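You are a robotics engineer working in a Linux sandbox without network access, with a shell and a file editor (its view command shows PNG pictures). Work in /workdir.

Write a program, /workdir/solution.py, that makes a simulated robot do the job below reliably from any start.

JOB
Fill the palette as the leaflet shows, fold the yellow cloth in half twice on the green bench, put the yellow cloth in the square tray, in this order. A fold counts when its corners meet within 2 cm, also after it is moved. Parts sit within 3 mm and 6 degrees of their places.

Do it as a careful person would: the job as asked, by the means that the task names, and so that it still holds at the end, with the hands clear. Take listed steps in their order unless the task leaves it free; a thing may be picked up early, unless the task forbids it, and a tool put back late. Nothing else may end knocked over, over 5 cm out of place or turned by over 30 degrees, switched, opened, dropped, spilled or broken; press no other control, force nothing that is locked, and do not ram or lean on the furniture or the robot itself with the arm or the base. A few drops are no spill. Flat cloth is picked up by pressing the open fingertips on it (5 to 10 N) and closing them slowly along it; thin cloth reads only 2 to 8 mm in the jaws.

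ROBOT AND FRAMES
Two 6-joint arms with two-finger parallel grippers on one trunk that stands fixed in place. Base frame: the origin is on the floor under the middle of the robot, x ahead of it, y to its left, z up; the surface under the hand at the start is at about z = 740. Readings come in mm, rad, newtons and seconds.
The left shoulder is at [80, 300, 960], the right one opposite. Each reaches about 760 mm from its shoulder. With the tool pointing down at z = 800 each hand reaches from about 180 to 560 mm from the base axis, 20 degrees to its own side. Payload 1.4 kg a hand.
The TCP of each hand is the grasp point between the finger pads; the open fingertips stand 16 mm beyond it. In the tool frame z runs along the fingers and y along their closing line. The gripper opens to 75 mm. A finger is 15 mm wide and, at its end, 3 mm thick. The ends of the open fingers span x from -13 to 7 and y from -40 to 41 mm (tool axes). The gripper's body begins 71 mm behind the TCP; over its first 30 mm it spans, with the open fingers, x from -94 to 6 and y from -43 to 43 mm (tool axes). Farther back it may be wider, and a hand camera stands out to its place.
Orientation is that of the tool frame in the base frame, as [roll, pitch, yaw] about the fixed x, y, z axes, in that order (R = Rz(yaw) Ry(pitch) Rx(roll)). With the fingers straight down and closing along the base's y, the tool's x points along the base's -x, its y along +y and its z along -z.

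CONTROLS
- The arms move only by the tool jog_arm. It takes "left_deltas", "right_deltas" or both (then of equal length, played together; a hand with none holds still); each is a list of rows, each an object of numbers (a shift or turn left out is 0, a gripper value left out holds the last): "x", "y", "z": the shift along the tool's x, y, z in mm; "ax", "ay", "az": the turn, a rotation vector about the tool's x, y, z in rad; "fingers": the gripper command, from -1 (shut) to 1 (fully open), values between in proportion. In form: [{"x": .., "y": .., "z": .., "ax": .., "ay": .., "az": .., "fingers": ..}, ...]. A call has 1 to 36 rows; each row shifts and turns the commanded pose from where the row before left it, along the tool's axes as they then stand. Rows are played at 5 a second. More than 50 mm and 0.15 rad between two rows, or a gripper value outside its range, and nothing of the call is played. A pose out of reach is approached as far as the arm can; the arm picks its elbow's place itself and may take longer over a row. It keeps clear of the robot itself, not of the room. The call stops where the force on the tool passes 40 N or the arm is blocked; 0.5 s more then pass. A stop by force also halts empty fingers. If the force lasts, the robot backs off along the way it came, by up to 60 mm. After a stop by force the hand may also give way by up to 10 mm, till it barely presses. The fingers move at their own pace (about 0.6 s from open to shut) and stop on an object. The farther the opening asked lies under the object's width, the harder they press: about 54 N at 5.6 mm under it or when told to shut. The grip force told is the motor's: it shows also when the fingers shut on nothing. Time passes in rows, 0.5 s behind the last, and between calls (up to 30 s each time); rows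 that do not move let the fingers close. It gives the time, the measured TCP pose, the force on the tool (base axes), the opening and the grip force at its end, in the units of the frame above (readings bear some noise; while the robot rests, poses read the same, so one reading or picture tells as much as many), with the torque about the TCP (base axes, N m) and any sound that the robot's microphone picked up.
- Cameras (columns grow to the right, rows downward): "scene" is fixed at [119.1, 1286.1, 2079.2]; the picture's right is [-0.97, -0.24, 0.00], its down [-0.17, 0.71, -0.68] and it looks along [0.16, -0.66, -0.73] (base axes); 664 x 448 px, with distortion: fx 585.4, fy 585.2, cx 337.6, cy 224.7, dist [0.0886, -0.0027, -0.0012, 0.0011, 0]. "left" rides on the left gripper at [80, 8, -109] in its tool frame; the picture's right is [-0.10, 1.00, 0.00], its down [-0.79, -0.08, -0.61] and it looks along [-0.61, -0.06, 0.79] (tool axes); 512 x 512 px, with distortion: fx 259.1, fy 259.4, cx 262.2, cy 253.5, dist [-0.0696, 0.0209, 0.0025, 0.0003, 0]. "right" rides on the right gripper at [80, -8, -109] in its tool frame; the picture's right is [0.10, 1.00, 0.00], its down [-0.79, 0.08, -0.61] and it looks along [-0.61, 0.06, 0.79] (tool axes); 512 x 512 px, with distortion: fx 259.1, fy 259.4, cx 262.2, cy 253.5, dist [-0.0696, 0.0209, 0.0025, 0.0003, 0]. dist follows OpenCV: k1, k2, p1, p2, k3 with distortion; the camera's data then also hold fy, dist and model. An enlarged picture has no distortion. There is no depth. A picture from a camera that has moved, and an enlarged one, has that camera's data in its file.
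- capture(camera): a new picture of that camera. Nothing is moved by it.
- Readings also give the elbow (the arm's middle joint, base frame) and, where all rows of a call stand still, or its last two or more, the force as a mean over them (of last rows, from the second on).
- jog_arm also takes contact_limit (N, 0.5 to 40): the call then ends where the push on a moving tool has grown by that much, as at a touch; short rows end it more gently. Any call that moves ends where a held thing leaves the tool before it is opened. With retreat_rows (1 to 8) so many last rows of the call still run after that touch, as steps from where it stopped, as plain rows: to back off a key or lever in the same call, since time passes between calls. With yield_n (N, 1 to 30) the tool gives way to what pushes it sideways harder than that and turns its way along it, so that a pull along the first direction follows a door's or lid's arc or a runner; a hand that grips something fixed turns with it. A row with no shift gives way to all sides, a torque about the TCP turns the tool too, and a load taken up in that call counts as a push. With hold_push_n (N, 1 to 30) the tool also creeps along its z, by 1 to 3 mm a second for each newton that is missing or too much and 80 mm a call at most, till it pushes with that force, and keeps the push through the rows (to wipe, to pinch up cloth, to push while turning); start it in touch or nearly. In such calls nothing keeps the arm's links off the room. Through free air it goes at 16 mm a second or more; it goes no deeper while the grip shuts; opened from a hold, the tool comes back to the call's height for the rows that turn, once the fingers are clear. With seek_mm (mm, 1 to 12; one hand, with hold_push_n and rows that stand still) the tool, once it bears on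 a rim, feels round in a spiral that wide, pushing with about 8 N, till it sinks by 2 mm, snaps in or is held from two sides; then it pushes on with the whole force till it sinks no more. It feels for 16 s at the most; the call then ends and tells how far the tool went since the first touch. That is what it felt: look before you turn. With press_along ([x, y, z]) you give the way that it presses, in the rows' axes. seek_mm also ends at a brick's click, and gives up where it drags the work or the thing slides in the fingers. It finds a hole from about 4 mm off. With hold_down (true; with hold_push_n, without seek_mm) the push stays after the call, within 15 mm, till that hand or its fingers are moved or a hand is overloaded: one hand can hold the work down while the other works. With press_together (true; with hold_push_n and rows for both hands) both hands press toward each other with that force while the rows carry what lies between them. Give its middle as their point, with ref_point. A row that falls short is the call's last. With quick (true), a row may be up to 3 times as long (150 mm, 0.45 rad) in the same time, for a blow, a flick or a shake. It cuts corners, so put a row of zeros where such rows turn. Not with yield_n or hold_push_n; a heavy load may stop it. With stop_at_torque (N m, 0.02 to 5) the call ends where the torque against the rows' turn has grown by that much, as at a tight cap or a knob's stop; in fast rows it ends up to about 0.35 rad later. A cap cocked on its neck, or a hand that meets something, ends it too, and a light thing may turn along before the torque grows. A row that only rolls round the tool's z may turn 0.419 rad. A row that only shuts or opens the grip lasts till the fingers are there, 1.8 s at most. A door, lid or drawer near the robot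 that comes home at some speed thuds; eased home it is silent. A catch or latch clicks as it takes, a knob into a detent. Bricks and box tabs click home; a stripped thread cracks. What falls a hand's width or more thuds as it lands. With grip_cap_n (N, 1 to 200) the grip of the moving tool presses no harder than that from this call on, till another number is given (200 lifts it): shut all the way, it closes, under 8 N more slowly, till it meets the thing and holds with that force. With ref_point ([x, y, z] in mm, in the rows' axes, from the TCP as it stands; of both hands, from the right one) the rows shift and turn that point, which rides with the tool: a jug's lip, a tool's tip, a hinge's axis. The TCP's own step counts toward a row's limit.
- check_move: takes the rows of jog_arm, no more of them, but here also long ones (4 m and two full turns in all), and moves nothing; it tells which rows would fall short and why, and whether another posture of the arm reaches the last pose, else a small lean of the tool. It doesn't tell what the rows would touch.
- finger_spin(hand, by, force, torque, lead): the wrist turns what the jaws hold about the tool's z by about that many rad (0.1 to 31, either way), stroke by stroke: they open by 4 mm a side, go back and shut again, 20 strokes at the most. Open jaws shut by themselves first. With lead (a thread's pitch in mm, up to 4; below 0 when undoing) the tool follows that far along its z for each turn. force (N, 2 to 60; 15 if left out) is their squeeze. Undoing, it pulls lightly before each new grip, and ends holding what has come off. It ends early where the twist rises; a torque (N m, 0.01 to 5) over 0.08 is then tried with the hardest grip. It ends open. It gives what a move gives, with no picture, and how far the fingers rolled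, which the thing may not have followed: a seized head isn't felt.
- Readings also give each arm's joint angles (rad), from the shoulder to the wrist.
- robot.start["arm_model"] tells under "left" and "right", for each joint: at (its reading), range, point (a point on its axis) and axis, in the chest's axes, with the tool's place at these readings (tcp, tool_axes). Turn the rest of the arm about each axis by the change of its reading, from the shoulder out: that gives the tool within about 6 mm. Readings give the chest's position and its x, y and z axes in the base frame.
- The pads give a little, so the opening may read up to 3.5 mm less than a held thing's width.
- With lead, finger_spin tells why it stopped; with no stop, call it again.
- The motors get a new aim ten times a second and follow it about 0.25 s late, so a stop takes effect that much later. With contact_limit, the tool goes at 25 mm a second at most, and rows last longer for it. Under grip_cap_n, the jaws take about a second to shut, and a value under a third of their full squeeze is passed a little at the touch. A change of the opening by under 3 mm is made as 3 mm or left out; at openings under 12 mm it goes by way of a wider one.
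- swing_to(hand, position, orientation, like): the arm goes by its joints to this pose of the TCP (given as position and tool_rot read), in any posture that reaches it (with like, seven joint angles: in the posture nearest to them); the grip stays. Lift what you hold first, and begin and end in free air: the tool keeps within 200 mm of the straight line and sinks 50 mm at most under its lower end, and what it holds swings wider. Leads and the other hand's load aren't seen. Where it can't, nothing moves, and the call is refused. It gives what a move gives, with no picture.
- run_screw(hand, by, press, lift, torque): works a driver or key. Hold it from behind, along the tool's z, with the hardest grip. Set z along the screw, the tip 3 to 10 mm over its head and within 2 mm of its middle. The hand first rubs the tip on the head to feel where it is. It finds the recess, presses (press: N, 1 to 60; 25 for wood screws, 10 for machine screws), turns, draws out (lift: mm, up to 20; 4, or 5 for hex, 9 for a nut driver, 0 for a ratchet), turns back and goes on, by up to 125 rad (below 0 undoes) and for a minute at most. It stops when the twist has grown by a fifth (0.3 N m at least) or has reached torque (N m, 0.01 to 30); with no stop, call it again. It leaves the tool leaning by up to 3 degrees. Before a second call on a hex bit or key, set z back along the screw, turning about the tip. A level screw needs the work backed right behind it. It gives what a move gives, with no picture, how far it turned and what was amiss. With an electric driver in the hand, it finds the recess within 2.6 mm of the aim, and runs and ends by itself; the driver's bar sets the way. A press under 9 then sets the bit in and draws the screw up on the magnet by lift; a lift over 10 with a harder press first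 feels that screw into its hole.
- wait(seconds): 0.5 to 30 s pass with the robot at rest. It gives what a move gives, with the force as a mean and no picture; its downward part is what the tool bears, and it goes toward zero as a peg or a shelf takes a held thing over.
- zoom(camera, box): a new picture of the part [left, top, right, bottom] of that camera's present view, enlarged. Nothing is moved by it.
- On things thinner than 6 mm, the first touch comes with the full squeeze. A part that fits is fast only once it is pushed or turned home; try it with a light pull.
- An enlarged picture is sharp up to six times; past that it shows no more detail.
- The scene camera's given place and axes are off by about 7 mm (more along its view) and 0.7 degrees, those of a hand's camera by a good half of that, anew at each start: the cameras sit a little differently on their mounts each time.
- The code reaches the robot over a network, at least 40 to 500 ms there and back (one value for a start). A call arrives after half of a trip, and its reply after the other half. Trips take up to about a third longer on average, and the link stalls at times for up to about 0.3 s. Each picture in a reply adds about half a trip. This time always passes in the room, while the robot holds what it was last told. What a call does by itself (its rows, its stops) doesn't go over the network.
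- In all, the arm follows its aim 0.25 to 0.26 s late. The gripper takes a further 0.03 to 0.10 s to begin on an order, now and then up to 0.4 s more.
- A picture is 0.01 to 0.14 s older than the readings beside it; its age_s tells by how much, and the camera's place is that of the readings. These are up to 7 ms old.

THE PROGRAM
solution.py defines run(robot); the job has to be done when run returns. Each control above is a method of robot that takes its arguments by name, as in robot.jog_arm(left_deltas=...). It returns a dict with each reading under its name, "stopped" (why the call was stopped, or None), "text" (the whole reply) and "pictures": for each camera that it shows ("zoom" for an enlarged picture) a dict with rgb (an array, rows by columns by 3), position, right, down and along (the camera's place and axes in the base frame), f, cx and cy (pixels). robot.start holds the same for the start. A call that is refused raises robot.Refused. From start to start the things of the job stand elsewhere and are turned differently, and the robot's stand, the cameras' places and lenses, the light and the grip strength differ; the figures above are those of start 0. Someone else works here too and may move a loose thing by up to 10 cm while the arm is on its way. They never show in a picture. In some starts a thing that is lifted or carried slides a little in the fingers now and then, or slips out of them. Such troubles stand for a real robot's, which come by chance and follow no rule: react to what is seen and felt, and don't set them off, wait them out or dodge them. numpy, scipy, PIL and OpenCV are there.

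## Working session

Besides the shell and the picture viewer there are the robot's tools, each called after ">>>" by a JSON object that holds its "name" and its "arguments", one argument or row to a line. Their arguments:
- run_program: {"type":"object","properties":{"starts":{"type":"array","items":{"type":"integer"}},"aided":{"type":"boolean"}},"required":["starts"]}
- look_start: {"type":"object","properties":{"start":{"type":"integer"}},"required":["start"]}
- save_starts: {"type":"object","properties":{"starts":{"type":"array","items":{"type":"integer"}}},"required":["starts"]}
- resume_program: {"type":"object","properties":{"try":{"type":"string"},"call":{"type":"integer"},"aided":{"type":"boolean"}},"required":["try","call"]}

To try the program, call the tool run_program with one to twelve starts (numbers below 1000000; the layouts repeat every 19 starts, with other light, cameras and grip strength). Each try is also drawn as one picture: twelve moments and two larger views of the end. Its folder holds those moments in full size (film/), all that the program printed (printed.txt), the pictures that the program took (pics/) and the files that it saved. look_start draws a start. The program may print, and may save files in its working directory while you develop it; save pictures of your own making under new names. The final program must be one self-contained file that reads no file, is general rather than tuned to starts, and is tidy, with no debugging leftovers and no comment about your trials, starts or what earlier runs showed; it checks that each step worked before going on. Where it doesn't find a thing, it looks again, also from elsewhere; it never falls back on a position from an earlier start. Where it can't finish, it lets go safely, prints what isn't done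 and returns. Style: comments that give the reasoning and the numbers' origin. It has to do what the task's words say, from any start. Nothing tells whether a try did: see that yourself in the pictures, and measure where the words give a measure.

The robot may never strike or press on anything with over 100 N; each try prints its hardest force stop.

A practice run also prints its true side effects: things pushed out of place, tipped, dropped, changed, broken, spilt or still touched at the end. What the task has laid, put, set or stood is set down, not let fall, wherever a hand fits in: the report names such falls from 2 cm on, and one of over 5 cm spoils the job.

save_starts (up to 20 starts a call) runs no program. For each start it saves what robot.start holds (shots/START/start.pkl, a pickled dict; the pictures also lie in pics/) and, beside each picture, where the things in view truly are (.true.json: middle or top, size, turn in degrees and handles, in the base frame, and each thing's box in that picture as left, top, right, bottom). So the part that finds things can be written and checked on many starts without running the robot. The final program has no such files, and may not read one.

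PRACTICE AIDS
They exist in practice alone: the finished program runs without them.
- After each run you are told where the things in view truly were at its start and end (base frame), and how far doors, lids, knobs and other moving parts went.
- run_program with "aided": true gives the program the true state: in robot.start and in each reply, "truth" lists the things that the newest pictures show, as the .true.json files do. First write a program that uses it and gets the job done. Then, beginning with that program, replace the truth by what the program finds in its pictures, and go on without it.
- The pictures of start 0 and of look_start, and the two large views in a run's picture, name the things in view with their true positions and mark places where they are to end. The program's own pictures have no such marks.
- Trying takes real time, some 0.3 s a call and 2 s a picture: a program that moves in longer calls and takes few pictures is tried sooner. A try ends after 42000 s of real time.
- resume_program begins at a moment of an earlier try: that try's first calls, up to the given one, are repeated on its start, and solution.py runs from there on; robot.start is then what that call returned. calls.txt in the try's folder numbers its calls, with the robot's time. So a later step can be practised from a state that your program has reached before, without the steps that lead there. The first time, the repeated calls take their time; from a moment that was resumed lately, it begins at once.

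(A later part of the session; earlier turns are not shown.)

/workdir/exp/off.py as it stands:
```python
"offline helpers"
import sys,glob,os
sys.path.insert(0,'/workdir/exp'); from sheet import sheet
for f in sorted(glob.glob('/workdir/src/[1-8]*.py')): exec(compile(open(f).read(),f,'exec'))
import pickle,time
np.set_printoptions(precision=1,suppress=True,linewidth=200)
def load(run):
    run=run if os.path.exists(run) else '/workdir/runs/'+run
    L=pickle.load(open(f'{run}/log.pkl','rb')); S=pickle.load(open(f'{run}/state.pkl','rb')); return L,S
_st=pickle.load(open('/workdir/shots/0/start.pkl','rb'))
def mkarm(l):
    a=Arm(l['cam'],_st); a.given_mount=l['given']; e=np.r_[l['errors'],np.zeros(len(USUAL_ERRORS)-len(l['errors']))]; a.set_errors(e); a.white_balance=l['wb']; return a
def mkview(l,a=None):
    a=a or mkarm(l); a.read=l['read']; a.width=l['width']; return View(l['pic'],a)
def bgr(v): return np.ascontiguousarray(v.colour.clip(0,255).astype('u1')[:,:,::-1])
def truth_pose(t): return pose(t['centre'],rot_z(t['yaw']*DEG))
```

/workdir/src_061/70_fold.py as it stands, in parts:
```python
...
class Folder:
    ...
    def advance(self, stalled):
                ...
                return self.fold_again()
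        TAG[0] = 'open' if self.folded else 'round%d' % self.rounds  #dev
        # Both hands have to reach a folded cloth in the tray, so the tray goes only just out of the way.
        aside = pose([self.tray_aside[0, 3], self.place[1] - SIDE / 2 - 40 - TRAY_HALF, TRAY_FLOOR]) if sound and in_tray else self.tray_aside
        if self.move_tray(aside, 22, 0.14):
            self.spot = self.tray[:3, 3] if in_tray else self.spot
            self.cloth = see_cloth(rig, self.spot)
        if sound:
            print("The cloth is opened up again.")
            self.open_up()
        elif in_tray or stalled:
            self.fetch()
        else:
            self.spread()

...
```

```bash
cd /workdir; for s in 100 101 102 103 104 105 106 107 108 109 110 111; do echo -n "$s: "; grep -v "^$" runs/061_start$s/printed.txt | sed -e 's/Spreading the cloth, which covers \([0-9]*\)% of its size./s\1/' -e 's/First fold, left: the corners are \([0-9]*\) mm apart./L\1/' -e 's/First fold, right: the corners are \([0-9]*\) mm apart./R\1/' -e 's/Second fold: the corners are \([0-9]*\) mm apart./S\1/' -e 's/In the tray: the corners are \([0-9]*\) mm apart./T\1/' -e 's/The cloth is opened up again./OPEN/' -e 's/Looking again: \(.\{12\}\).*/[\1]/' -e 's/.*no corner lies flat on top./noflat/' | tr '\n' ' ' | cut -c1-900; echo; done; sed -n 455,480p src/70_fold.py
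```

```text
100: The orange pan sits in its well. The yellow pan sits in its well. The purple pan sits in its well. The red pan sits in its well. The green pan sits in its well. The blue pan sits in its well. The black pan sits in its well. The brown pan sits in its well. s33 s102 L6 R14 S11 T14 The job is done. 

101: The orange pan sits in its well. The yellow pan sits in its well. The purple pan sits in its well. The red pan sits in its well. The green pan sits in its well. The blue pan sits in its well. The black pan sits in its well. The brown pan sits in its well. s27 [the cloth is] s27 s32 s72 s64 s79 s100 L6 R12 S14 T34 OPEN s82 s71 s81 s83 s93 s78 s81 s100 L6 R12 S14 T13 The job is done. 

102: The orange pan sits in its well. The yellow pan sits in its well. The purple pan sits in its well. The red pan sits in its well. The green pan sits in its well. The blue pan sits in its well. The black pan sits in its well. The brown pan sits in its well. s29 s91 [the cloth is] s92 s91 s101 L7 R18 S14 T29 OPEN s24 s24 s29 s33 [the cloth is] s36 s55 s84 s102 L5 R16 S16 T24 OPEN s53 s68 s97 s96 s86 s91 [the cloth is] s92 s91 s90 [the cloth is] s87 s87 L17 R1 S15 T17 The job is done. 

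103: The orange pan sits in its well. The yellow pan sits in its well. The purple pan sits in its well. The red pan sits in its well. The green pan sits in its well. The blue pan sits in its well. The black pan sits in its well. The brown pan sits in its well. s23 s77 s43 [the cloth is] s43 s51 s89 L9 R6 S10 T10 The job is done. 

104: The orange pan sits in its well. The yellow pan sits in its well. The purple pan sits in its well. The red pan sits in its well. The green pan sits in its well. The blue pan sits in its well. The black pan sits in its well. The brown pan sits in its well. s25 s91 L0 R7 S26 OPEN s25 s35 s43 s39 s46 s69 s42 s75 s58 [the jaws don] s58 s81 s99 L1 R27 OPEN s38 [the cloth is] s38 s41 s48 s44 s68 s90 s102 s98 s79 s82 s82 s96 L12 R22 OPEN s39 s91 s104 L3 R1 S17 T22 OPEN s36 s39 [the cloth is] s39 s44 s40 s32 [the cloth is] s31 s35 s83 L35 OPEN s46 [the cloth is] s46 s92 [the jaws don] s92 s88 s91 L8 R15 S12 T0 The job is done. 

105: The orange pan sits in its well. The yellow pan sits in its well. The purple pan sits in its well. The red pan sits in its well. The green pan sits in its well. The blue pan sits in its well. The black pan sits in its well. The brown pan sits in its well. s25 s74 L1 R34 OPEN s64 L10 R13 S2 T3 The job is done. 

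106: The orange pan sits in its well. The yellow pan sits in its well. The purple pan sits in its well. The red pan sits in its well. The green pan sits in its well. [a pan doesn'] The blue pan sits in its well. The black pan sits in its well. [a pan doesn'] [a pan doesn'] The brown pan sits in its well. s31 s89 L10 R37 OPEN s76 L4 R9 S19 OPEN s93 L0 R2 S18 T16 The job is done. 

107: The orange pan sits in its well. The yellow pan sits in its well. The purple pan sits in its well. The red pan sits in its well. The green pan sits in its well. The blue pan sits in its well. The black pan sits in its well. The brown pan sits in its well. s26 s82 s70 s104 L8 R13 S13 T4 The job is done. 

108: The orange pan sits in its well. The yellow pan sits in its well. The purple pan sits in its well. The red pan sits in its well. The green pan sits in its well. The blue pan sits in its well. The black pan sits in its well. The brown pan sits in its well. s27 s83 L9 R15 S16 T22 OPEN s87 L20 OPEN s47 s38 [the cloth is] s36 s33 s45 s71 s101 L1 R12 S23 OPEN s97 s98 [the hand fel] L1 R6 S28 OPEN s42 s44 s63 s100 L7 R69 OPEN s86 [the cloth is] s83 s87 L1 R18 [the cloth is] L0 R42 OPEN s38 s29 s42 s45 s54 s64 s92 s96 L15 R18 S17 T12 The job is done. 

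109: The orange pan sits in its well. The yellow pan sits in its well. The purple pan sits in its well. The red pan sits in its well. The green pan sits in its well. The blue pan sits in its well. The black pan sits in its well. The brown pan sits in its well. s29 s88 L9 R15 S14 T24 OPEN s94 L7 R6 S21 OPEN s55 s102 L14 R38 OPEN s45 s33 s53 s52 s60 s48 s84 s88 [stopped in r] s91 s101 L0 R19 S19 T19 The job is done. 

110: The orange pan sits in its well. The yellow pan sits in its well. The purple pan sits in its well. The red pan sits in its well. The green pan sits in its well. The blue pan sits in its well. The black pan sits in its well. The brown pan sits in its well. s39 s91 s92 s88 s86 [the cloth is] s86 s60 s66 s91 L4 R23 OPEN s30 s31 s29 s29 [the jaws don] s31 s24 s47 s57 s46 s59 s69 [the cloth is] s70 s65 s69 s86 L36 OPEN s67 s95 s101 [the cloth is] s99 L22 OPEN s27 s32 s44 s59 s58 s54 s65 s51 s91 s88 s90 L13 R8 S16 T31 OPEN s29 s35 s43 s90 s77 L36 R4 S8 T25 Not done: fold the cloth twice. 

111: The orange pan sits in its well. The yellow pan sits in its well. The purple pan sits in its well. The red pan sits in its well. The green pan sits in its well. The blue pan sits in its well. The black pan sits in its well. The brown pan sits in its well. s24 s60 s56 s103 L16 R16 S31 OPEN s48 s47 s77 [the cloth is] s77 s97 s102 s102 [the cloth is] s98 s103 [the cloth is] s98 s102 [the cloth is] s98 s103 [the cloth is] s98 s103 [the cloth is] s102 s87 s79 s69 s69 s76 s66 s75 s57 s61 [the cloth is] s61 s52 s51 s64 s76 s81 s89 [the cloth is] s89 s75 s54 s67 s44 s59 s95 s95 s93 s96 [the cloth is] s93 s92 s101 s89 s102 L4 R20 S17 T17 The job is done. 

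        One picture is taken from outside and one from above. A kink or a stain may pass for a rim in one, so the better counts.
        Where a corner that falls short may be tucked under, its tip lies `tuck` times as far back as it shows.
        """
        rig, gaps = self.rig, []
        way, far = self.cloth.axes()
        corner, outward = self.cloth.frame()[3 if arm is rig.left else 0], unit(way * arm.side - far)
        other = rig.other(arm)
        rig.move(other, above(other, BENCH + 130, shifted(other.goal, [0, other.side * max(0, 330 - other.side * other.goal[1, 3]), 0])))
        for lean in (0.28, 0.0):
            poses = (above(arm, BENCH + 55, camera_on(arm, hand_down(heading(-outward) + turn, lean), corner, 190, (0, -0.35)))
                     for turn in (0, 0.3, -0.3, 0.6, -0.6, 0.9, -0.9))
            T = next((T for T in poses if self.bench.allows(arm, T, BENCH + 45, 0.04)), None)
            if T is None:
                continue
            rig.move(arm, T, opening=JAW)
            view = rig.look(arm, corner, 170)
            points = stacked_corners(view, corner, outward)
            if points is not None:
                self.top_corner, ray = at_height(points[0], BENCH), unit(points[0] - view.pose[:3, 3])
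                across = points - np.outer(points @ ray, ray)  # a picture doesn't tell how far away they are
                gaps.append(max(norm(across[:, None] - across).max(), tuck * np.ptp(points @ far)))
        note('  GAP', arm.name, np.round(gaps), 'log', len(LOG) - 1); DEV_GAP(gaps)  #dev
        return min(gaps, default=np.inf)

    def stack_gap(self):
        """How far apart the four corners lie. A top corner that falls a little short is often curled up, and is stroked out once."""
```

```bash
cd /workdir; for r in 060 059 058; do for d in runs/${r}_start*; do echo "== $d"; grep -E "^(fold1|iron2|tray L|stroke)" $d/notes.txt | sed -e 's/ top.*//' | cut -c1-130; done; done 2>/dev/null | head -190
```

```text
== runs/060_start10
fold1 L1 [327, 180, 741] 2-1 [-18, 14, 9] | L4 [295, -114, 743] 3-4 [24, 7, 0] d [25, 25]
iron2 L1 [318, 167, 741] 2 [-20, 11, 3] 3 [-18, 1, 17] 4 [-21, 1, 23] max 31
tray L1 [303, -31, 746] 2 [-7, -11, 4] 3 [-1, -21, 19] 4 [-7, -25, 20] max 33
== runs/060_start14
fold1 L1 [317, 209, 754] 2-1 [47, 0, -9] | L4 [283, -102, 741] 3-4 [5, 15, 2] d [48, 16]
fold1 L1 [306, 225, 747] 2-1 [-3, 3, 3] | L4 [300, -86, 741] 3-4 [20, 4, 2] d [5, 20]
== runs/060_start19
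fold1 L1 [291, 197, 744] 2-1 [4, 4, 3] | L4 [307, -116, 742] 3-4 [-3, 5, 0] d [6, 6]
iron2 L1 [291, 182, 742] 2 [4, 3, 1] 3 [-3, 4, 12] 4 [-2, -14, 16] max 23
fold1 L1 [296, 203, 741] 2-1 [6, -13, 2] | L4 [304, -103, 746] 3-4 [3, -12, 3] d [14, 13]
iron2 L1 [294, 200, 741] 2 [3, -13, 4] 3 [1, -5, 2] 4 [-7, -27, 8] max 29
== runs/060_start2
fold1 L1 [307, 229, 748] 2-1 [5, 4, 1] | L4 [291, -83, 741] 3-4 [1, 18, 2] d [6, 18]
iron2 L1 [297, 212, 741] 2 [1, 1, 2] 3 [7, -4, 8] 4 [18, 3, 14] max 23
fold1 L1 [295, 219, 741] 2-1 [2, -6, 3] | L4 [287, -95, 745] 3-4 [7, 8, 3] d [7, 11]
== runs/060_start21
fold1 L1 [297, 227, 746] 2-1 [5, 2, -1] | L4 [288, -89, 746] 3-4 [0, 8, -1] d [5, 8]
iron2 L1 [288, 209, 741] 2 [4, 3, 1] 3 [4, 3, 5] 4 [5, -4, 7] max 9
tray L1 [290, -23, 746] 2 [2, 2, 1] 3 [2, 2, 6] 4 [-1, -8, 7] max 12
fold1 L1 [309, 224, 741] 2-1 [-8, -1, 2] | L4 [290, -89, 741] 3-4 [-25, 8, 8] d [8, 27]
iron2 L1 [311, 198, 741] 2 [-10, -4, 0] 3 [-19, 9, 0] 4 [28, 43, 7] max 61
fold1 L1 [311, 228, 741] 2-1 [5, 3, 2] | L4 [303, -86, 741] 3-4 [-2, 10, 8] d [6, 13]
iron2 L1 [306, 199, 741] 2 [2, 4, 1] 3 [4, 0, 7] 4 [2, 0, 12] max 12
tray L1 [382, -20, 746] 2 [2, 6, 1] 3 [4, 5, 8] 4 [7, 2, 12] max 14
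== runs/060_start25
fold1 L1 [306, 201, 741] 2-1 [2, -4, 3] | L4 [314, -111, 744] 3-4 [2, 18, -1] d [5, 18]
iron2 L1 [296, 187, 741] 2 [1, -3, 2] 3 [6, -14, 3] 4 [3, -13, 5] max 16
tray L1 [338, -21, 746] 2 [1, 0, 3] 3 [13, -20, 4] 4 [8, -27, 4] max 28
fold1 L1 [296, 188, 750] 2-1 [-1, -3, 1] | L4 [303, -122, 742] 3-4 [-1, 9, 4] d [3, 10]
iron2 L1 [290, 182, 745] 2 [0, -3, 2] 3 [-6, -5, 9] 4 [-11, -18, 7] max 22
== runs/060_start28
fold1 L1 [293, 200, 741] 2-1 [3, 5, 2] | L4 [287, -112, 741] 3-4 [4, 5, 2] d [6, 7]
iron2 L1 [285, 190, 741] 2 [1, 6, 0] 3 [8, -12, 4] 4 [9, -10, 14] max 23
fold1 L1 [276, 201, 741] 2-1 [6, 1, 17] | L4 [297, -112, 747] 3-4 [-9, 8, -3] d [18, 12]
iron2 L1 [272, 185, 741] 2 [3, 5, 10] 3 [3, -12, 3] 4 [4, -14, 5] max 20
tray L1 [309, -46, 746] 2 [3, 7, 4] 3 [1, -8, 3] 4 [3, -7, 5] max 15
== runs/060_start38
fold1 L1 [294, 196, 747] 2-1 [-4, 2, 2] | L4 [299, -117, 741] 3-4 [3, 3, 2] d [5, 5]
iron2 L1 [287, 177, 741] 2 [-4, 1, 2] 3 [-5, 2, 5] 4 [-9, -8, 6] max 13
tray L1 [322, -53, 746] 2 [-3, 1, 2] 3 [-5, 2, 5] 4 [-11, -8, 5] max 14
fold1 L1 [257, 188, 741] 2-1 [19, 1, 2] | L4 [302, -120, 745] 3-4 [1, 14, -1] d [19, 14]
iron2 L1 [254, 170, 741] 2 [2, -5, 2] 3 [1, -10, 2] 4 [-1, -1, 8] max 11
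tray L1 [315, -57, 746] 2 [1, -7, 2] 3 [3, -4, 2] 4 [0, -7, 8] max 11
== runs/060_start44
fold1 L1 [297, 191, 741] 2-1 [3, 1, 1] | L4 [304, -123, 745] 3-4 [0, 6, 0] d [3, 6]
iron2 L1 [289, 176, 741] 2 [2, 2, 1] 3 [4, 6, 5] 4 [4, -1, 7] max 9
tray L1 [300, -54, 746] 2 [1, 0, 2] 3 [1, 1, 7] 4 [-8, -14, 5] max 18
fold1 L1 [292, 194, 741] 2-1 [33, 10, 1] | L4 [268, -101, 748] 3-4 [1, 10, -2] d [34, 10]
== runs/060_start47
fold1 L1 [296, 199, 746] 2-1 [1, 5, 5] | L4 [294, -115, 741] 3-4 [1, 8, 2] d [7, 8]
iron2 L1 [285, 173, 741] 2 [-2, 3, 1] 3 [1, 8, 6] 4 [0, -5, 9] max 13
tray L1 [350, -38, 747] 2 [-2, -1, 2] 3 [-2, 0, 6] 4 [-1, -13, 9] max 16
== runs/060_start6
fold1 L1 [285, 192, 741] 2-1 [3, 0, 2] | L4 [299, -121, 742] 3-4 [1, 10, 10] d [4, 14]
iron2 L1 [279, 178, 741] 2 [1, 0, 2] 3 [7, 12, 0] 4 [3, -7, 14] max 24
fold1 L1 [310, 214, 745] 2-1 [14, -11, -2] | L4 [301, -102, 746] 3-4 [-26, 32, -5] d [18, 42]
== runs/060_start9
fold1 L1 [295, 201, 748] 2-1 [3, -1, 8] | L4 [289, -108, 741] 3-4 [2, 15, 2] d [9, 15]
iron2 L1 [287, 190, 743] 2 [3, 3, 5] 3 [4, -6, 5] 4 [6, -7, 15] max 18
tray L1 [293, -44, 749] 2 [3, 2, 4] 3 [6, -8, 3] 4 [7, -7, 13] max 16
fold1 L1 [300, 200, 745] 2-1 [5, 7, 3] | L4 [278, -106, 747] 3-4 [28, 2, -4] d [9, 28]
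iron2 L1 [300, 197, 741] 2 [4, 8, 1] 3 [29, -3, 10] 4 [0, -3, 8] max 31
tray L1 [278, -29, 746] 2 [2, 4, 2] 3 [29, -4, 11] 4 [-1, -10, 9] max 31
== runs/059_start10
fold1 L1 [271, 190, 758] 2-1 [11, 10, -14] | L4 [259, -113, 741] 3-4 [11, 16, 28] d [20, 34]
== runs/059_start14
fold1 L1 [285, 216, 749] 2-1 [3, 8, 3] | L4 [297, -96, 741] 3-4 [1, 9, 2] d [9, 9]
== runs/059_start19
fold1 L1 [293, 201, 745] 2-1 [2, 6, 1] | L4 [257, -106, 741] 3-4 [5, 15, 11] d [6, 19]
== runs/059_start2
fold1 L1 [263, 213, 750] 2-1 [3, 1, 9] | L4 [290, -99, 741] 3-4 [-3, 17, 1] d [10, 17]
== runs/059_start21
fold1 L1 [265, 215, 747] 2-1 [9, 0, 7] | L4 [301, -99, 741] 3-4 [-1, 8, 2] d [11, 8]
== runs/059_start25
fold1 L1 [296, 169, 741] 2-1 [1, 4, 1] | L4 [322, -141, 745] 3-4 [0, 4, 0] d [4, 4]
== runs/059_start28
fold1 L1 [296, 198, 745] 2-1 [5, 6, 3] | L4 [294, -115, 741] 3-4 [4, 6, 2] d [8, 7]
== runs/059_start38
fold1 L1 [297, 198, 741] 2-1 [2, 3, 2] | L4 [293, -115, 742] 3-4 [3, 4, 1] d [4, 5]
== runs/059_start44
fold1 L1 [277, 181, 741] 2-1 [-5, -16, 0] | L4 [308, -132, 743] 3-4 [5, 22, 13] d [17, 26]
== runs/059_start47
fold1 L1 [300, 213, 747] 2-1 [0, 5, 2] | L4 [248, -89, 741] 3-4 [4, 9, 3] d [5, 10]
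== runs/059_start6
fold1 L1 [295, 197, 744] 2-1 [-2, 0, 2] | L4 [287, -115, 742] 3-4 [4, 1, 2] d [3, 5]
== runs/059_start9
fold1 L1 [303, 214, 747] 2-1 [2, 3, 0] | L4 [306, -101, 741] 3-4 [-4, 34, 0] d [4, 34]
== runs/058_start10
fold1 L1 [261, 165, 756] 2-1 [15, 11, -13] | L4 [305, -137, 741] 3-4 [-4, 13, 2] d [23, 14]
tray L1 [300, -78, 753] 2 [-3, -13, -1] 3 [2, -20, -2] 4 [3, -34, 10] max 36
== runs/058_start14
fold1 L1 [272, 216, 748] 2-1 [0, 2, 2] | L4 [289, -94, 744] 3-4 [-8, 20, -1] d [3, 22]
tray L1 [312, -16, 746] 2 [0, 4, 1] 3 [-6, -11, 1] 4 [-8, -6, 0] max 16
== runs/058_start19
fold1 L1 [292, 203, 746] 2-1 [1, 4, 9] | L4 [292, -112, 743] 3-4 [-3, 8, -1] d [10, 9]
tray L1 [305, -76, 746] 2 [0, 3, 2] 3 [-7, 0, 5] 4 [-9, 0, 6] max 11
== runs/058_start2
fold1 L1 [275, 221, 743] 2-1 [5, 5, 3] | L4 [280, -93, 745] 3-4 [1, 17, -3] d [8, 17]
tray L1 [304, -23, 747] 2 [3, 2, 2] 3 [9, 2, 3] 4 [-6, -25, 8] max 31
== runs/058_start21
fold1 L1 [287, 218, 745] 2-1 [6, 5, 8] | L4 [287, -96, 741] 3-4 [-1, 8, 1] d [11, 8]
tray L1 [289, -47, 746] 2 [3, 3, 3] 3 [-5, 2, 5] 4 [-4, 0, 12] max 13
== runs/058_start25
fold1 L1 [290, 204, 741] 2-1 [-2, 8, 1] | L4 [277, -108, 744] 3-4 [-17, 12, -3] d [8, 21]
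tray L1 [352, -47, 746] 2 [-4, 5, 2] 3 [4, 4, 6] 4 [7, -7, 7] max 17
== runs/058_start28
fold1 L1 [280, 200, 741] 2-1 [1, 7, 1] | L4 [286, -111, 741] 3-4 [1, 13, 2] d [7, 13]
tray L1 [315, -67, 746] 2 [-1, 2, 2] 3 [7, 19, 3] 4 [-1, 9, 5] max 20
== runs/058_start38
fold1 L1 [253, 194, 749] 2-1 [-1, 1, 3] | L4 [288, -115, 743] 3-4 [-5, 8, -1] d [3, 9]
== runs/058_start44
fold1 L1 [283, 196, 741] 2-1 [5, 6, 1] | L4 [287, -115, 742] 3-4 [1, 15, 1] d [8, 15]
tray L1 [310, -61, 746] 2 [-1, 2, 2] 3 [8, 3, 4] 4 [-1, -16, 8] max 21
== runs/058_start47
fold1 L1 [272, 186, 750] 2-1 [0, 0, 2] | L4 [293, -123, 741] 3-4 [-1, 8, 2] d [2, 8]
tray L1 [312, -66, 747] 2 [1, 4, 1] 3 [-6, 17, 1] 4 [-11, 2, 8] max 18
== runs/058_start6
fold1 L1 [275, 195, 741] 2-1 [3, 6, 1] | L4 [284, -117, 741] 3-4 [-1, 17, 2] d [7, 17]
tray L1 [303, -55, 746] 2 [-1, 3, 2] 3 [4, 4, 3] 4 [2, -4, 9] max 10
== runs/058_start9
fold1 L1 [292, 204, 749] 2-1 [0, 7, 2] | L4 [291, -107, 741] 3-4 [-4, 9, 1] d [7, 10]
tray L1 [328, -54, 747] 2 [0, 6, 1] 3 [-5, 5, 5] 4 [-15, -9, 8] max 22
```

```bash
cd /workdir; cat exp/v5.py; cat exp/g2.py; cat exp/g3.py; cat exp/endgap.py; ls -la runs/05[6-9]*/log.pkl runs/060*/log.pkl | awk '{print $5,$9}' | tr '\n' ' '; nproc; free -g | head -2
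```

```text
"verifier on v/set: v5.py TAGS [first run]"
exec(open('/workdir/exp/off.py').read())
res={}
for f in sorted(glob.glob('/workdir/v/set/*.pkl')):
    if int(os.path.basename(f)[:3])<int((sys.argv+[0])[2]): continue
    l=pickle.load(open(f,'rb')); t=l['tag']
    if t not in sys.argv[1].split(','): continue
    v=mkview(l); C=np.array(l['truth']['yellow cloth']['own_corners']); mid=v.on_plane(np.array([256.,256.]),745)
    C=C[np.argsort(norm(C-mid))[:2 if t=='check1' else 4]]; c=C.mean(0); m=np.array(l['truth']['yellow cloth']['centre']); outward=level(np.pi*0.75*np.sign(c[1]-m[1])); d=norm(C[:,None]-C).max()
    if d>80: continue
    P=stacked_corners(v,at_height(c,745),outward); ray=unit(c-v.pose[:3,3])
    w=lambda P:norm((P-np.outer(P@ray,ray))[:,None]-(P-np.outer(P@ray,ray))).max()
    res.setdefault((t,round(d),l['run'],l['cam']),[]).append('%d:%.0f'%(l['i'],99 if P is None else w(P)))
for k in sorted(res): print(k[0],k[1],k[2][:3]+'_'+k[2][9:],k[3][0],*res[k],end=' | ')
"contact sheet of corner checks: g2.py RUN size START[:which] ..."
import sys,cv2; sys.path.insert(0,'/workdir/exp'); from g1 import *
def pairs(run,n):
    P=checks(run,n); c=[j for j in P if 505<j['f']<590 and 158<j['span']<186 and 168<j['dist']<205]; out=[]; i=0
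    while i<len(c)-1:
        if c[i+1]['k']-c[i]['k']<9 and np.linalg.norm(c[i]['at']-c[i+1]['at'])<12: out.append((c[i],c[i+1])); i+=2
        else: i+=1
    return out
if __name__=='__main__':
    for n in sys.argv[2:]:
        print(n,[(a['k'],a['at'][:2].round().astype(int).tolist()) for a,b in pairs(sys.argv[1],n)])
"g3.py RUN size START:k,k,k ... -> v/a.png, one row each"
import sys,cv2; sys.path.insert(0,'/workdir/exp'); from g2 import *
run,size=sys.argv[1],int(sys.argv[2]); rows=[]
for arg in sys.argv[3:]:
    n,ks=arg.split(':'); P={a['k']:(a,b) for a,b in pairs(run,n)}; row=[]
    for k in ks.split(','):
        for j in P[int(k)]:
            im=cv2.imread(j['png'])[215:512,100:412]; im=cv2.resize(im,(size,size),interpolation=cv2.INTER_AREA); cv2.putText(im,f"{n}/{j['k']}",(3,14),0,.45,(0,0,255),1); row.append(im)
    rows.append(np.hstack(row))
w=max(r.shape[1] for r in rows); cv2.imwrite('/workdir/v/a.png',np.vstack([np.pad(r,((0,0),(0,w-r.shape[1]),(0,0))) for r in rows]))
import sys,re,numpy as np
C={100:[[201.0, -174.0, 748.0], [207.0, -169.0, 749.0], [206.0, -180.0, 758.0], [199.0, -177.0, 746.0]],
101:[[270.0, -61.0, 748.0], [270.0, -58.0, 749.0], [278.0, -65.0, 751.0], [270.0, -62.0, 746.0]],
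102:[[228.0, -194.0, 749.0], [229.0, -193.0, 759.0], [211.0, -206.0, 763.0], [224.0, -211.0, 751.0]],
103:[[222.0, -243.0, 751.0], [225.0, -241.0, 752.0], [222.0, -252.0, 762.0], [221.0, -245.0, 746.0]],
104:[[319.0, -182.0, 749.0], [315.0, -198.0, 755.0], [314.0, -194.0, 759.0], [336.0, -185.0, 749.0]],
105:[[342.0, -200.0, 747.0], [341.0, -194.0, 754.0], [338.0, -194.0, 753.0], [344.0, -194.0, 750.0]],
106:[[222.0, -197.0, 754.0], [214.0, -212.0, 753.0], [219.0, -198.0, 746.0], [222.0, -197.0, 748.0]],
107:[[204.0, -303.0, 747.0], [193.0, -300.0, 749.0], [194.0, -306.0, 758.0], [206.0, -302.0, 746.0]],
108:[[225.0, -86.0, 746.0], [222.0, -92.0, 765.0], [247.0, -91.0, 752.0], [225.0, -97.0, 756.0]],
109:[[272.0, -147.0, 751.0], [269.0, -153.0, 751.0], [264.0, -162.0, 760.0], [264.0, -163.0, 753.0]],
110:[[211.0, -157.0, 746.0], [216.0, -131.0, 746.0], [210.0, -138.0, 758.0], [215.0, -150.0, 756.0]],
111:[[358.0, -145.0, 755.0], [371.0, -150.0, 750.0], [368.0, -144.0, 749.0], [358.0, -160.0, 765.0]]}
for n,c in C.items():
    c=np.array(c); D=np.linalg.norm(c[:,None]-c,axis=2); D2=np.linalg.norm((c[:,None]-c)[...,:2],axis=2)
    print(n,'3D %.1f xy %.1f'%(D.max(),D2.max()),'neigh %.1f'%max(D[i,(i+1)%4] for i in range(4)),'diag %.1f %.1f'%(D[0,2],D[1,3]))
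12985874 runs/056_start60/log.pkl 6692620 runs/056_start61/log.pkl 10933521 runs/056_start62/log.pkl 19022321 runs/056_start64/log.pkl 24251075 runs/056_start65/log.pkl 10551882 runs/056_start68/log.pkl 26933051 runs/056_start69/log.pkl 2564677 runs/056_start70/log.pkl 12487973 runs/056_start72/log.pkl 14914627 runs/056_start73/log.pkl 11593295 runs/056_start75/log.pkl 23268968 runs/056_start77/log.pkl 3209325 runs/057_start10/log.pkl 2520698 runs/057_start14/log.pkl 2909835 runs/057_start19/log.pkl 3019739 runs/057_start2/log.pkl 2733955 runs/057_start21/log.pkl 3655157 runs/057_start25/log.pkl 2500056 runs/057_start28/log.pkl 2127450 runs/057_start38/log.pkl 3153661 runs/057_start44/log.pkl 2935089 runs/057_start47/log.pkl 3220098 runs/057_start6/log.pkl 2144764 runs/057_start9/log.pkl 5343631 runs/058_start10/log.pkl 5425188 runs/058_start14/log.pkl 4735522 runs/058_start19/log.pkl 4488510 runs/058_start2/log.pkl 4035084 runs/058_start21/log.pkl 5891008 runs/058_start25/log.pkl 3992542 runs/058_start28/log.pkl 2612849 runs/058_start38/log.pkl 4839348 runs/058_start44/log.pkl 4317480 runs/058_start47/log.pkl 6003805 runs/058_start6/log.pkl 3626712 runs/058_start9/log.pkl 5206226 runs/059_start10/log.pkl 4819416 runs/059_start14/log.pkl 4506153 runs/059_start19/log.pkl 4265405 runs/059_start2/log.pkl 3925003 runs/059_start21/log.pkl 6014204 runs/059_start25/log.pkl 4081558 runs/059_start28/log.pkl 4271480 runs/059_start38/log.pkl 5183214 runs/059_start44/log.pkl 4323357 runs/059_start47/log.pkl 5029016 runs/059_start6/log.pkl 4225427 runs/059_start9/log.pkl 11019706 runs/060_start10/log.pkl 8053792 runs/060_start14/log.pkl 7386852 runs/060_start19/log.pkl 8067368 runs/060_start2/log.pkl 9840863 runs/060_start21/log.pkl 12214779 runs/060_start25/log.pkl 9166308 runs/060_start28/log.pkl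 9299464 runs/060_start38/log.pkl 12025019 runs/060_start44/log.pkl 7694315 runs/060_start47/log.pkl 8403274 runs/060_start6/log.pkl 10221569 runs/060_start9/log.pkl 2
               total        used        free      shared  buff/cache   available
Mem:               3           0           3           0           0           3
```

```bash
cd /workdir; grep -h -A1 "GAP" runs/060_start*/notes.txt | grep -v "^--" | paste - - | grep " max " | sed -e 's/top.*//' -e 's/L1 \[[^]]*\]//' | cut -c1-150; echo; grep -hE "TOP|^SEEN" runs/060_start*/notes.txt | grep -A1 TOP | cut -c1-200 | head -90
```

```text
  GAP left [16. 17.] log 115	   true  2 [-20, 11, 3] 3 [-18, 1, 17] 4 [-21, 1, 23] max 31 
  GAP left [33. 31.] log 128	   true  2 [-7, -11, 4] 3 [-1, -21, 19] 4 [-7, -25, 20] max 33 
  GAP left [20. 18.] log 53	   true  2 [4, 3, 1] 3 [-3, 4, 12] 4 [-2, -14, 16] max 23 
  GAP left [21. 20.] log 47	   true  2 [1, 1, 2] 3 [7, -4, 8] 4 [18, 3, 14] max 23 
  GAP left [13.  9.] log 47	   true  2 [4, 3, 1] 3 [4, 3, 5] 4 [5, -4, 7] max 9 
  GAP left [12. 29.] log 60	   true  2 [2, 2, 1] 3 [2, 2, 6] 4 [-1, -8, 7] max 12 
  GAP left [41. 53.] log 117	   true  2 [-10, -4, 0] 3 [-19, 9, 0] 4 [28, 43, 8] max 61 
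  GAP left [10.  8.] log 148	   true  2 [2, 4, 1] 3 [4, 0, 7] 4 [2, 0, 12] max 12 
  GAP left [11. 10.] log 161	   true  2 [2, 6, 1] 3 [4, 5, 8] 4 [7, 2, 12] max 14 
  GAP left [14. 15.] log 53	   true  2 [1, -3, 2] 3 [6, -14, 3] 4 [3, -13, 5] max 16 
  GAP left [26. 28.] log 66	   true  2 [1, 0, 3] 3 [13, -20, 4] 4 [8, -27, 4] max 28 
  GAP left [23. 23.] log 167	   true  2 [0, -3, 2] 3 [-6, -5, 9] 4 [-11, -18, 7] max 22 
  GAP left [22. 22.] log 47	   true  2 [1, 6, 0] 3 [8, -12, 4] 4 [9, -10, 14] max 23 
  GAP left [15. 14.] log 101	   true  2 [3, 5, 10] 3 [3, -12, 3] 4 [4, -14, 5] max 20 
  GAP left [15. 14.] log 114	   true  2 [3, 7, 4] 3 [1, -8, 3] 4 [3, -7, 5] max 15 
  GAP left [12. 11.] log 53	   true  2 [-4, 1, 2] 3 [-5, 2, 5] 4 [-9, -8, 6] max 13 
  GAP left [15. 12.] log 66	   true  2 [-3, 1, 2] 3 [-5, 2, 5] 4 [-11, -8, 5] max 14 
  GAP left [6. 3.] log 136	   true  2 [2, -5, 2] 3 [1, -10, 2] 4 [-1, -1, 8] max 11 
  GAP left [11.  9.] log 149	   true  2 [1, -7, 2] 3 [3, -4, 2] 4 [0, -7, 9] max 11 
  GAP left [10. 10.] log 53	   true  2 [2, 2, 1] 3 [4, 6, 5] 4 [4, -1, 7] max 9 
  GAP left [18. 17.] log 66	   true  2 [1, 0, 2] 3 [1, 1, 7] 4 [-8, -14, 5] max 18 
  GAP left [16. 15.] log 47	   true  2 [-2, 3, 1] 3 [1, 8, 6] 4 [0, -5, 9] max 13 
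  GAP left [17. 12.] log 60	   true  2 [-2, -1, 2] 3 [-2, 0, 6] 4 [-1, -13, 9] max 16 
  GAP left [23. 21.] log 53	   true  2 [1, 0, 2] 3 [7, 12, 0] 4 [3, -7, 14] max 24 
  GAP left [15. 13.] log 47	   true  2 [3, 3, 5] 3 [4, -6, 5] 4 [6, -7, 15] max 18 
  GAP left [16. 10.] log 60	   true  2 [3, 2, 4] 3 [6, -8, 3] 4 [7, -7, 13] max 16 
  GAP left [14. 13.] log 157	   true  2 [4, 8, 1] 3 [29, -3, 10] 4 [0, -3, 8] max 31 
  GAP left [17. 16.] log 170	   true  2 [2, 4, 2] 3 [29, -4, 11] 4 [-1, -10, 9] max 31 

  TOP right [ 336. -208.  745.] w 0.0 lean 0.0 0.9 held [[3.0, 34.0, 15.0], [12.0, 37.0, 14.0], [0.0, 45.0, 31.0], [-10.0, 48.0, 34.0]] log 138
  TOP right [ 344. -218.  745.] w 0.0 lean 0.0 0.9 held [[0.0, 39.0, 14.0], [12.0, 42.0, 13.0], [-3.0, 49.0, 28.0], [-13.0, 51.0, 31.0]] log 138
  TOP right [ 330. -202.  745.] w 2.4 lean 0.0 0.9 held [[0.0, 14.0, 16.0], [20.0, 27.0, 1.0], [-0.0, 35.0, 26.0], [-9.0, 38.0, 33.0]] log 138
  TOP left [ 336. -208.  745.] w 0.0 lean 0.63 -1.8 held [[17.0, -26.0, 14.0], [25.0, -26.0, 9.0], [-89.0, 74.0, 16.0], [-114.0, 60.0, 30.0]] log 139
  TOP left [ 344. -218.  745.] w 2.8 lean 0.7 -1.8 held [[19.0, -35.0, 4.0], [29.0, -32.0, -1.0], [-70.0, 53.0, 13.0], [-93.0, 41.0, 33.0]] log 139
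SEEN [[555, -112, 745], [566, -98, 759], [513, 192, 741], [547, 175, 743]] d [ 23  38 274 287 295 307] 0.37 775.0
--
  TOP right [320. -74. 740.] w 0.0 lean 0.0 0.9 held [[33.0, 14.0, 32.0], [47.0, 8.0, 35.0], [-212.0, 175.0, 20.0], [-241.0, 138.0, 28.0]] log 33
  TOP right [330. -66. 740.] w 2.7 lean 0.0 0.9 held [[40.0, 16.0, 27.0], [54.0, 19.0, 30.0], [-208.0, 135.0, 27.0], [-181.0, 173.0, 18.0]] log 33
  TOP left [346. 178. 740.] w 0.0 lean 0.28 -0.9 held [[29.0, -14.0, 20.0], [1.0, 18.0, 37.0], [-161.0, -205.0, 84.0], [-159.0, -219.0, 89.0]] log 33
  TOP left [352. 168. 740.] w 3.4 lean 0.35 -0.9 held [[2.0, -1.0, 10.0], [38.0, -11.0, 8.0], [-143.0, -201.0, 90.0], [-143.0, -215.0, 95.0]] log 33
  TOP left [342. 184. 740.] w 1.9 lean 0.21 -0.9 held [[-12.0, -0.0, 17.0], [29.0, -14.0, 25.0], [-170.0, -203.0, 79.0], [-171.0, -217.0, 83.0]] log 33
SEEN [[580, 185, 744], [592, -101, 743], [361, -144, 741], [340, 171, 752]] d [235 241 286 316 371 395] 0.79 772.0
--
  TOP right [336. -58. 740.] w 1.9 lean 0.0 0.9 held [[27.0, -5.0, -12.0], [46.0, 14.0, 33.0], [-195.0, 202.0, 24.0], [-197.0, 200.0, 29.0]] log 51
  TOP left [336. 196. 740.] w 0.0 lean 0.07 -0.9 held [[40.0, -18.0, 23.0], [39.0, -12.0, 28.0], [-211.0, -182.0, 9.0], [-194.0, -207.0, 52.0]] log 51
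  TOP left [346. 186. 740.] w 3.0 lean 0.21 -0.9 held [[50.0, -21.0, 6.0], [56.0, -11.0, 21.0], [-189.0, -179.0, 35.0], [-156.0, -204.0, 74.0]] log 51
SEEN [[561, 238, 744], [413, 55, 741], [531, -81, 749], [541, 226, 747]] d [ 24 180 214 235 307 320] 0.37 791.0
--
  TOP right [326. 160. 740.] w 0.0 lean 0.28 0.9 held [[4.0, 11.0, 4.0], [2.0, 31.0, 23.0], [7.0, 31.0, 23.0], [2.0, 37.0, 12.0]] log 53
  TOP right [338. 154. 740.] w 3.1 lean 0.28 0.9 held [[8.0, 12.0, 9.0], [5.0, 32.0, 6.0], [4.0, 45.0, 16.0], [7.0, 45.0, 19.0]] log 53
  TOP left [326. 160. 740.] w 2.5 lean 0.42 -0.9 held [[17.0, -17.0, 0.0], [35.0, -21.0, 22.0], [-103.0, -0.0, 48.0], [-132.0, -5.0, 45.0]] log 54
SEEN [[515, 180, 752], [504, -31, 768], [478, -90, 745], [328, 9, 742]] d [ 68 180 182 212 254 273] 0.48 777.0
--
  TOP right [334. 184. 740.] w 0.0 lean 0.35 0.9 held [[-10.0, 24.0, 24.0], [-2.0, 27.0, 24.0], [-0.0, 35.0, 25.0], [0.0, 35.0, 27.0]] log 47
  TOP right [344. 176. 740.] w 0.0 lean 0.35 0.9 held [[-23.0, 22.0, 9.0], [-7.0, 38.0, 17.0], [-3.0, 46.0, 22.0], [-3.0, 46.0, 24.0]] log 47
  TOP right [328. 190. 740.] w 0.0 lean 0.35 0.9 held [[-14.0, 30.0, 18.0], [-13.0, 31.0, 23.0], [-9.0, 39.0, 28.0], [-10.0, 39.0, 30.0]] log 47
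  TOP right [350. 170. 740.] w 1.9 lean 0.28 0.9 held [[-28.0, 33.0, 9.0], [-13.0, 49.0, 20.0], [-8.0, 58.0, 24.0], [-9.0, 57.0, 26.0]] log 47
  TOP left [334. 184. 740.] w 1.7 lean 0.35 -0.9 held [[16.0, 1.0, -1.0], [39.0, -8.0, 18.0], [39.0, -8.0, 21.0], [-116.0, 17.0, 30.0]] log 48
SEEN [[327, 150, 744], [628, 200, 746], [559, 16, 744], [421, -127, 752]] d [197 199 268 293 305 387] 0.78 771.0
--
  TOP right [326. -66. 740.] w 0.0 lean 0.0 0.9 held [[37.0, 19.0, 23.0], [44.0, 20.0, 29.0], [-199.0, 194.0, 27.0], [-202.0, 200.0, 31.0]] log 67
  TOP right [336. -58. 740.] w 2.7 lean 0.0 0.9 held [[47.0, 25.0, 15.0], [62.0, 20.0, 18.0], [-177.0, 193.0, 22.0], [-179.0, 198.0, 26.0]] log 67
  TOP left [330. 180. 740.] w 2.1 lean 0.28 -0.9 held [[28.0, -13.0, 4.0], [48.0, -19.0, 29.0], [-167.0, -195.0, 76.0], [-177.0, -207.0, 83.0]] log 67
SEEN [[549, 207, 760], [393, 61, 741], [565, -120, 747], [533, -87, 756]] d [ 47 204 215 250 294 328] 0.41 788.0
--
  TOP left [530. 168. 740.] w 2.3 lean 0.07 -0.9 held [[65.0, 42.0, 14.0], [-116.0, 5.0, 31.0], [-159.0, -128.0, -0.0], [-249.0, -166.0, 7.0]] log 94
SEEN [[417, 229, 750], [453, 88, 741], [357, 11, 748], [365, 24, 772]] d [ 28 113 123 146 213 226] 0.26 790.0
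--
  TOP right [ 328. -200.  745.] w 0.0 lean 0.0 0.9 held [[-2.0, 34.0, 27.0], [-9.0, 38.0, 28.0], [-9.0, 38.0, 33.0], [-5.0, 38.0, 34.0]] log 74
  TOP right [ 338. -210.  745.] w 1.6 lean 0.0 0.9 held [[12.0, 38.0, 13.0], [-10.0, 48.0, 26.0], [-11.0, 48.0, 31.0], [-8.0, 48.0, 32.0]] log 74
  TOP left [ 328. -200.  745.] w 2.1 lean 0.7 -1.5 held [[30.0, -11.0, 4.0], [30.0, -14.0, 3.0], [29.0, -15.0, 7.0], [-89.0, 49.0, 74.0]] log 75
SEEN [[325, 194, 742], [622, 219, 741], [551, -69, 742], [353, -117, 750]] d [204 297 298 312 347 431] 0.87 766.0
--
  TOP right [336. 192. 740.] w 1.3 lean 0.35 0.9 held [[14.0, 24.0, 17.0], [26.0, 31.0, 10.0], [22.0, 33.0, 13.0], [-32.0, 33.0, 31.0]] log 117
  TOP left [336. 192. 740.] w 2.1 lean 0.56 -0.9 held [[27.0, -9.0, 16.0], [26.0, -18.0, 25.0], [-103.0, -8.0, 45.0], [-93.0, 2.0, 64.0]] log 118
SEEN [[558, 195, 748], [336, 215, 741], [325, -99, 745], [572, -40, 744]] d [223 235 254 314 347 375] 0.8 787.0
--
  TOP right [ 344. -208.  745.] w 1.8 lean 0.0 0.9 held [[-6.0, 32.0, 26.0], [-10.0, 41.0, 25.0], [-7.0, 42.0, 35.0], [-12.0, 42.0, 34.0]] log 175
SEEN [[336, 107, 741], [390, 15, 741], [444, -7, 741], [530, 174, 741]] d [ 58 107 157 200 205 212] 0.25 796.0
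--
  TOP right [ 342. -208.  745.] w 0.4 lean 0.0 0.9 held [[1.0, 24.0, 28.0], [8.0, 23.0, 28.0], [-9.0, 46.0, 28.0], [-10.0, 46.0, 32.0]] log 76
  TOP right [ 352. -218.  745.] w 2.2 lean 0.0 0.9 held [[1.0, 17.0, 22.0], [0.0, 37.0, 30.0], [-10.0, 57.0, 30.0], [-10.0, 57.0, 32.0]] log 76
  TOP left [ 342. -208.  745.] w 0.0 lean 0.7 -1.2 held [[21.0, -12.0, 10.0], [37.0, -8.0, -8.0], [41.0, -9.0, -4.0], [-110.0, 30.0, 56.0]] log 77
  TOP left [ 352. -218.  745.] w 1.9 lean 0.7 -1.5 held [[13.0, -29.0, 8.0], [46.0, -36.0, -20.0], [49.0, -41.0, -16.0], [-84.0, 44.0, 37.0]] log 77
SEEN [[599, 228, 742], [565, 181, 749], [541, -55, 742], [399, 49, 748]] d [ 58 176 212 237 268 289] 0.45 778.0
--
  TOP right [316. 154. 740.] w 0.0 lean 0.14 0.9 held [[13.0, 32.0, 17.0], [0.0, 34.0, 17.0], [-1.0, 31.0, 26.0], [-3.0, 33.0, 28.0]] log 167
  TOP right [326. 142. 740.] w 1.9 lean 0.14 0.9 held [[-3.0, 42.0, 1.0], [-4.0, 46.0, 13.0], [-3.0, 43.0, 21.0], [-5.0, 45.0, 25.0]] log 167
SEEN [[364, 108, 741], [425, 18, 741], [474, 13, 741], [548, 186, 743]] d [ 49 109 145 188 200 208] 0.24 791.0
--
  TOP right [324. 170. 740.] w 0.0 lean 0.28 0.9 held [[9.0, 22.0, 18.0], [9.0, 25.0, 16.0], [7.0, 37.0, 23.0], [1.0, 39.0, 23.0]] log 47
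  TOP right [336. 162. 740.] w 0.0 lean 0.28 0.9 held [[11.0, 29.0, 16.0], [15.0, 32.0, 14.0], [10.0, 46.0, 20.0], [4.0, 48.0, 20.0]] log 47
  TOP right [318. 174. 740.] w 1.8 lean 0.28 0.9 held [[10.0, 9.0, 19.0], [8.0, 12.0, 20.0], [4.0, 34.0, 25.0], [-1.0, 35.0, 25.0]] log 47
  TOP left [324. 170. 740.] w 0.0 lean 0.56 -0.9 held [[26.0, 1.0, 12.0], [42.0, 2.0, 11.0], [43.0, 7.0, 9.0], [-108.0, -5.0, 54.0]] log 48
  TOP left [336. 162. 740.] w 2.9 lean 0.63 -1.2 held [[23.0, -13.0, -2.0], [42.0, -14.0, -13.0], [51.0, -22.0, 1.0], [-93.0, 18.0, 51.0]] log 48
SEEN [[597, 245, 748], [586, 199, 756], [642, -80, 746], [372, 39, 742]] d [ 48 268 285 295 305 328] 0.53 772.0
--
  TOP right [ 330. -220.  745.] w 2.0 lean 0.0 0.9 held [[-16.0, 30.0, 25.0], [-3.0, 35.0, 31.0], [-8.0, 38.0, 34.0], [-15.0, 40.0, 29.0]] log 128
  TOP left [ 330. -220.  745.] w 2.0 lean 0.7 -1.5 held [[12.0, -27.0, 14.0], [31.0, -24.0, 3.0], [28.0, -27.0, 8.0], [-91.0, 48.0, 21.0]] log 129
SEEN [[343, 36, 747], [578, 184, 741], [637, -89, 745], [323, -93, 741]] d [131 278 279 314 319 377] 0.75 763.0
--
  TOP right [ 344. -222.  745.] w 0.0 lean 0.0 0.9 held [[-8.0, 35.0, 25.0], [-19.0, 31.0, 33.0], [-19.0, 34.0, 31.0], [-18.0, 37.0, 29.0]] log 80
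  TOP right [ 352. -232.  745.] w 2.0 lean 0.0 0.9 held [[-28.0, 28.0, 23.0], [-26.0, 44.0, 24.0], [-23.0, 42.0, 32.0], [-24.0, 46.0, 30.0]] log 80
  TOP left [ 344. -222.  745.] w 0.0 lean 0.7 -1.2 held [[36.0, -1.0, -11.0], [40.0, -0.0, -5.0], [41.0, -2.0, -8.0], [-104.0, 26.0, 27.0]] log 81
  TOP left [ 352. -232.  745.] w 0.0 lean 0.7 -1.5 held [[40.0, -10.0, -20.0], [44.0, -10.0, -13.0], [44.0, -13.0, -16.0], [-91.0, 45.0, 12.0]] log 81
  TOP left [ 338. -216.  745.] w 0.0 lean 0.7 -1.2 held [[33.0, -2.0, -7.0], [39.0, 8.0, -4.0], [40.0, 8.0, -8.0], [-112.0, 29.0, 35.0]] log 81
  TOP left [ 358. -240.  745.] w 2.2 lean 0.7 -1.8 held [[49.0, -26.0, -18.0], [46.0, -34.0, -22.0], [50.0, -29.0, -21.0], [-72.0, 55.0, -3.0]] log 81
SEEN [[340, 180, 741], [554, 194, 741], [500, -30, 747], [306, -97, 746]] d [205 214 230 264 279 382] 0.71 780.0
--
  TOP right [ 344. -230.  745.] w 0.0 lean 0.0 0.9 held [[-7.0, 33.0, 29.0], [-11.0, 31.0, 31.0], [-15.0, 32.0, 31.0], [-17.0, 35.0, 33.0]] log 163
  TOP right [ 354. -242.  745.] w 0.0 lean 0.0 0.9 held [[-12.0, 36.0, 21.0], [-15.0, 33.0, 29.0], [-17.0, 34.0, 28.0], [-19.0, 36.0, 31.0]] log 163
  TOP right [ 340. -224.  745.] w 0.0 lean 0.0 0.9 held [[-12.0, 16.0, 32.0], [-15.0, 15.0, 32.0], [-6.0, 23.0, 31.0], [-17.0, 18.0, 34.0]] log 163
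  TOP right [ 360. -248.  745.] w 2.0 lean 0.0 0.9 held [[-22.0, 30.0, 21.0], [-26.0, 31.0, 23.0], [-18.0, 39.0, 27.0], [-22.0, 42.0, 29.0]] log 163
SEEN [[336, 107, 741], [390, 15, 741], [444, -7, 741], [530, 174, 741]] d [ 58 107 157 200 205 212] 0.25 796.0
--
  TOP right [ 328. -224.  745.] w 0.0 lean 0.0 0.9 held [[-1.0, 35.0, 29.0], [-17.0, 37.0, 27.0], [-17.0, 36.0, 33.0], [-16.0, 36.0, 34.0]] log 80
  TOP right [ 338. -230.  745.] w 0.0 lean 0.0 0.9 held [[3.0, 38.0, 27.0], [-13.0, 40.0, 25.0], [-12.0, 40.0, 32.0], [-13.0, 40.0, 31.0]] log 80
  TOP right [ 326. -218.  745.] w 1.6 lean 0.0 0.9 held [[-11.0, 12.0, 20.0], [-15.0, 28.0, 28.0], [-12.0, 27.0, 36.0], [-14.0, 27.0, 35.0]] log 80
  TOP left [ 328. -224.  745.] w 2.2 lean 0.63 -1.8 held [[24.0, -18.0, 7.0], [25.0, -18.0, 8.0], [25.0, -18.0, 14.0], [-84.0, 95.0, -2.0]] log 81
```

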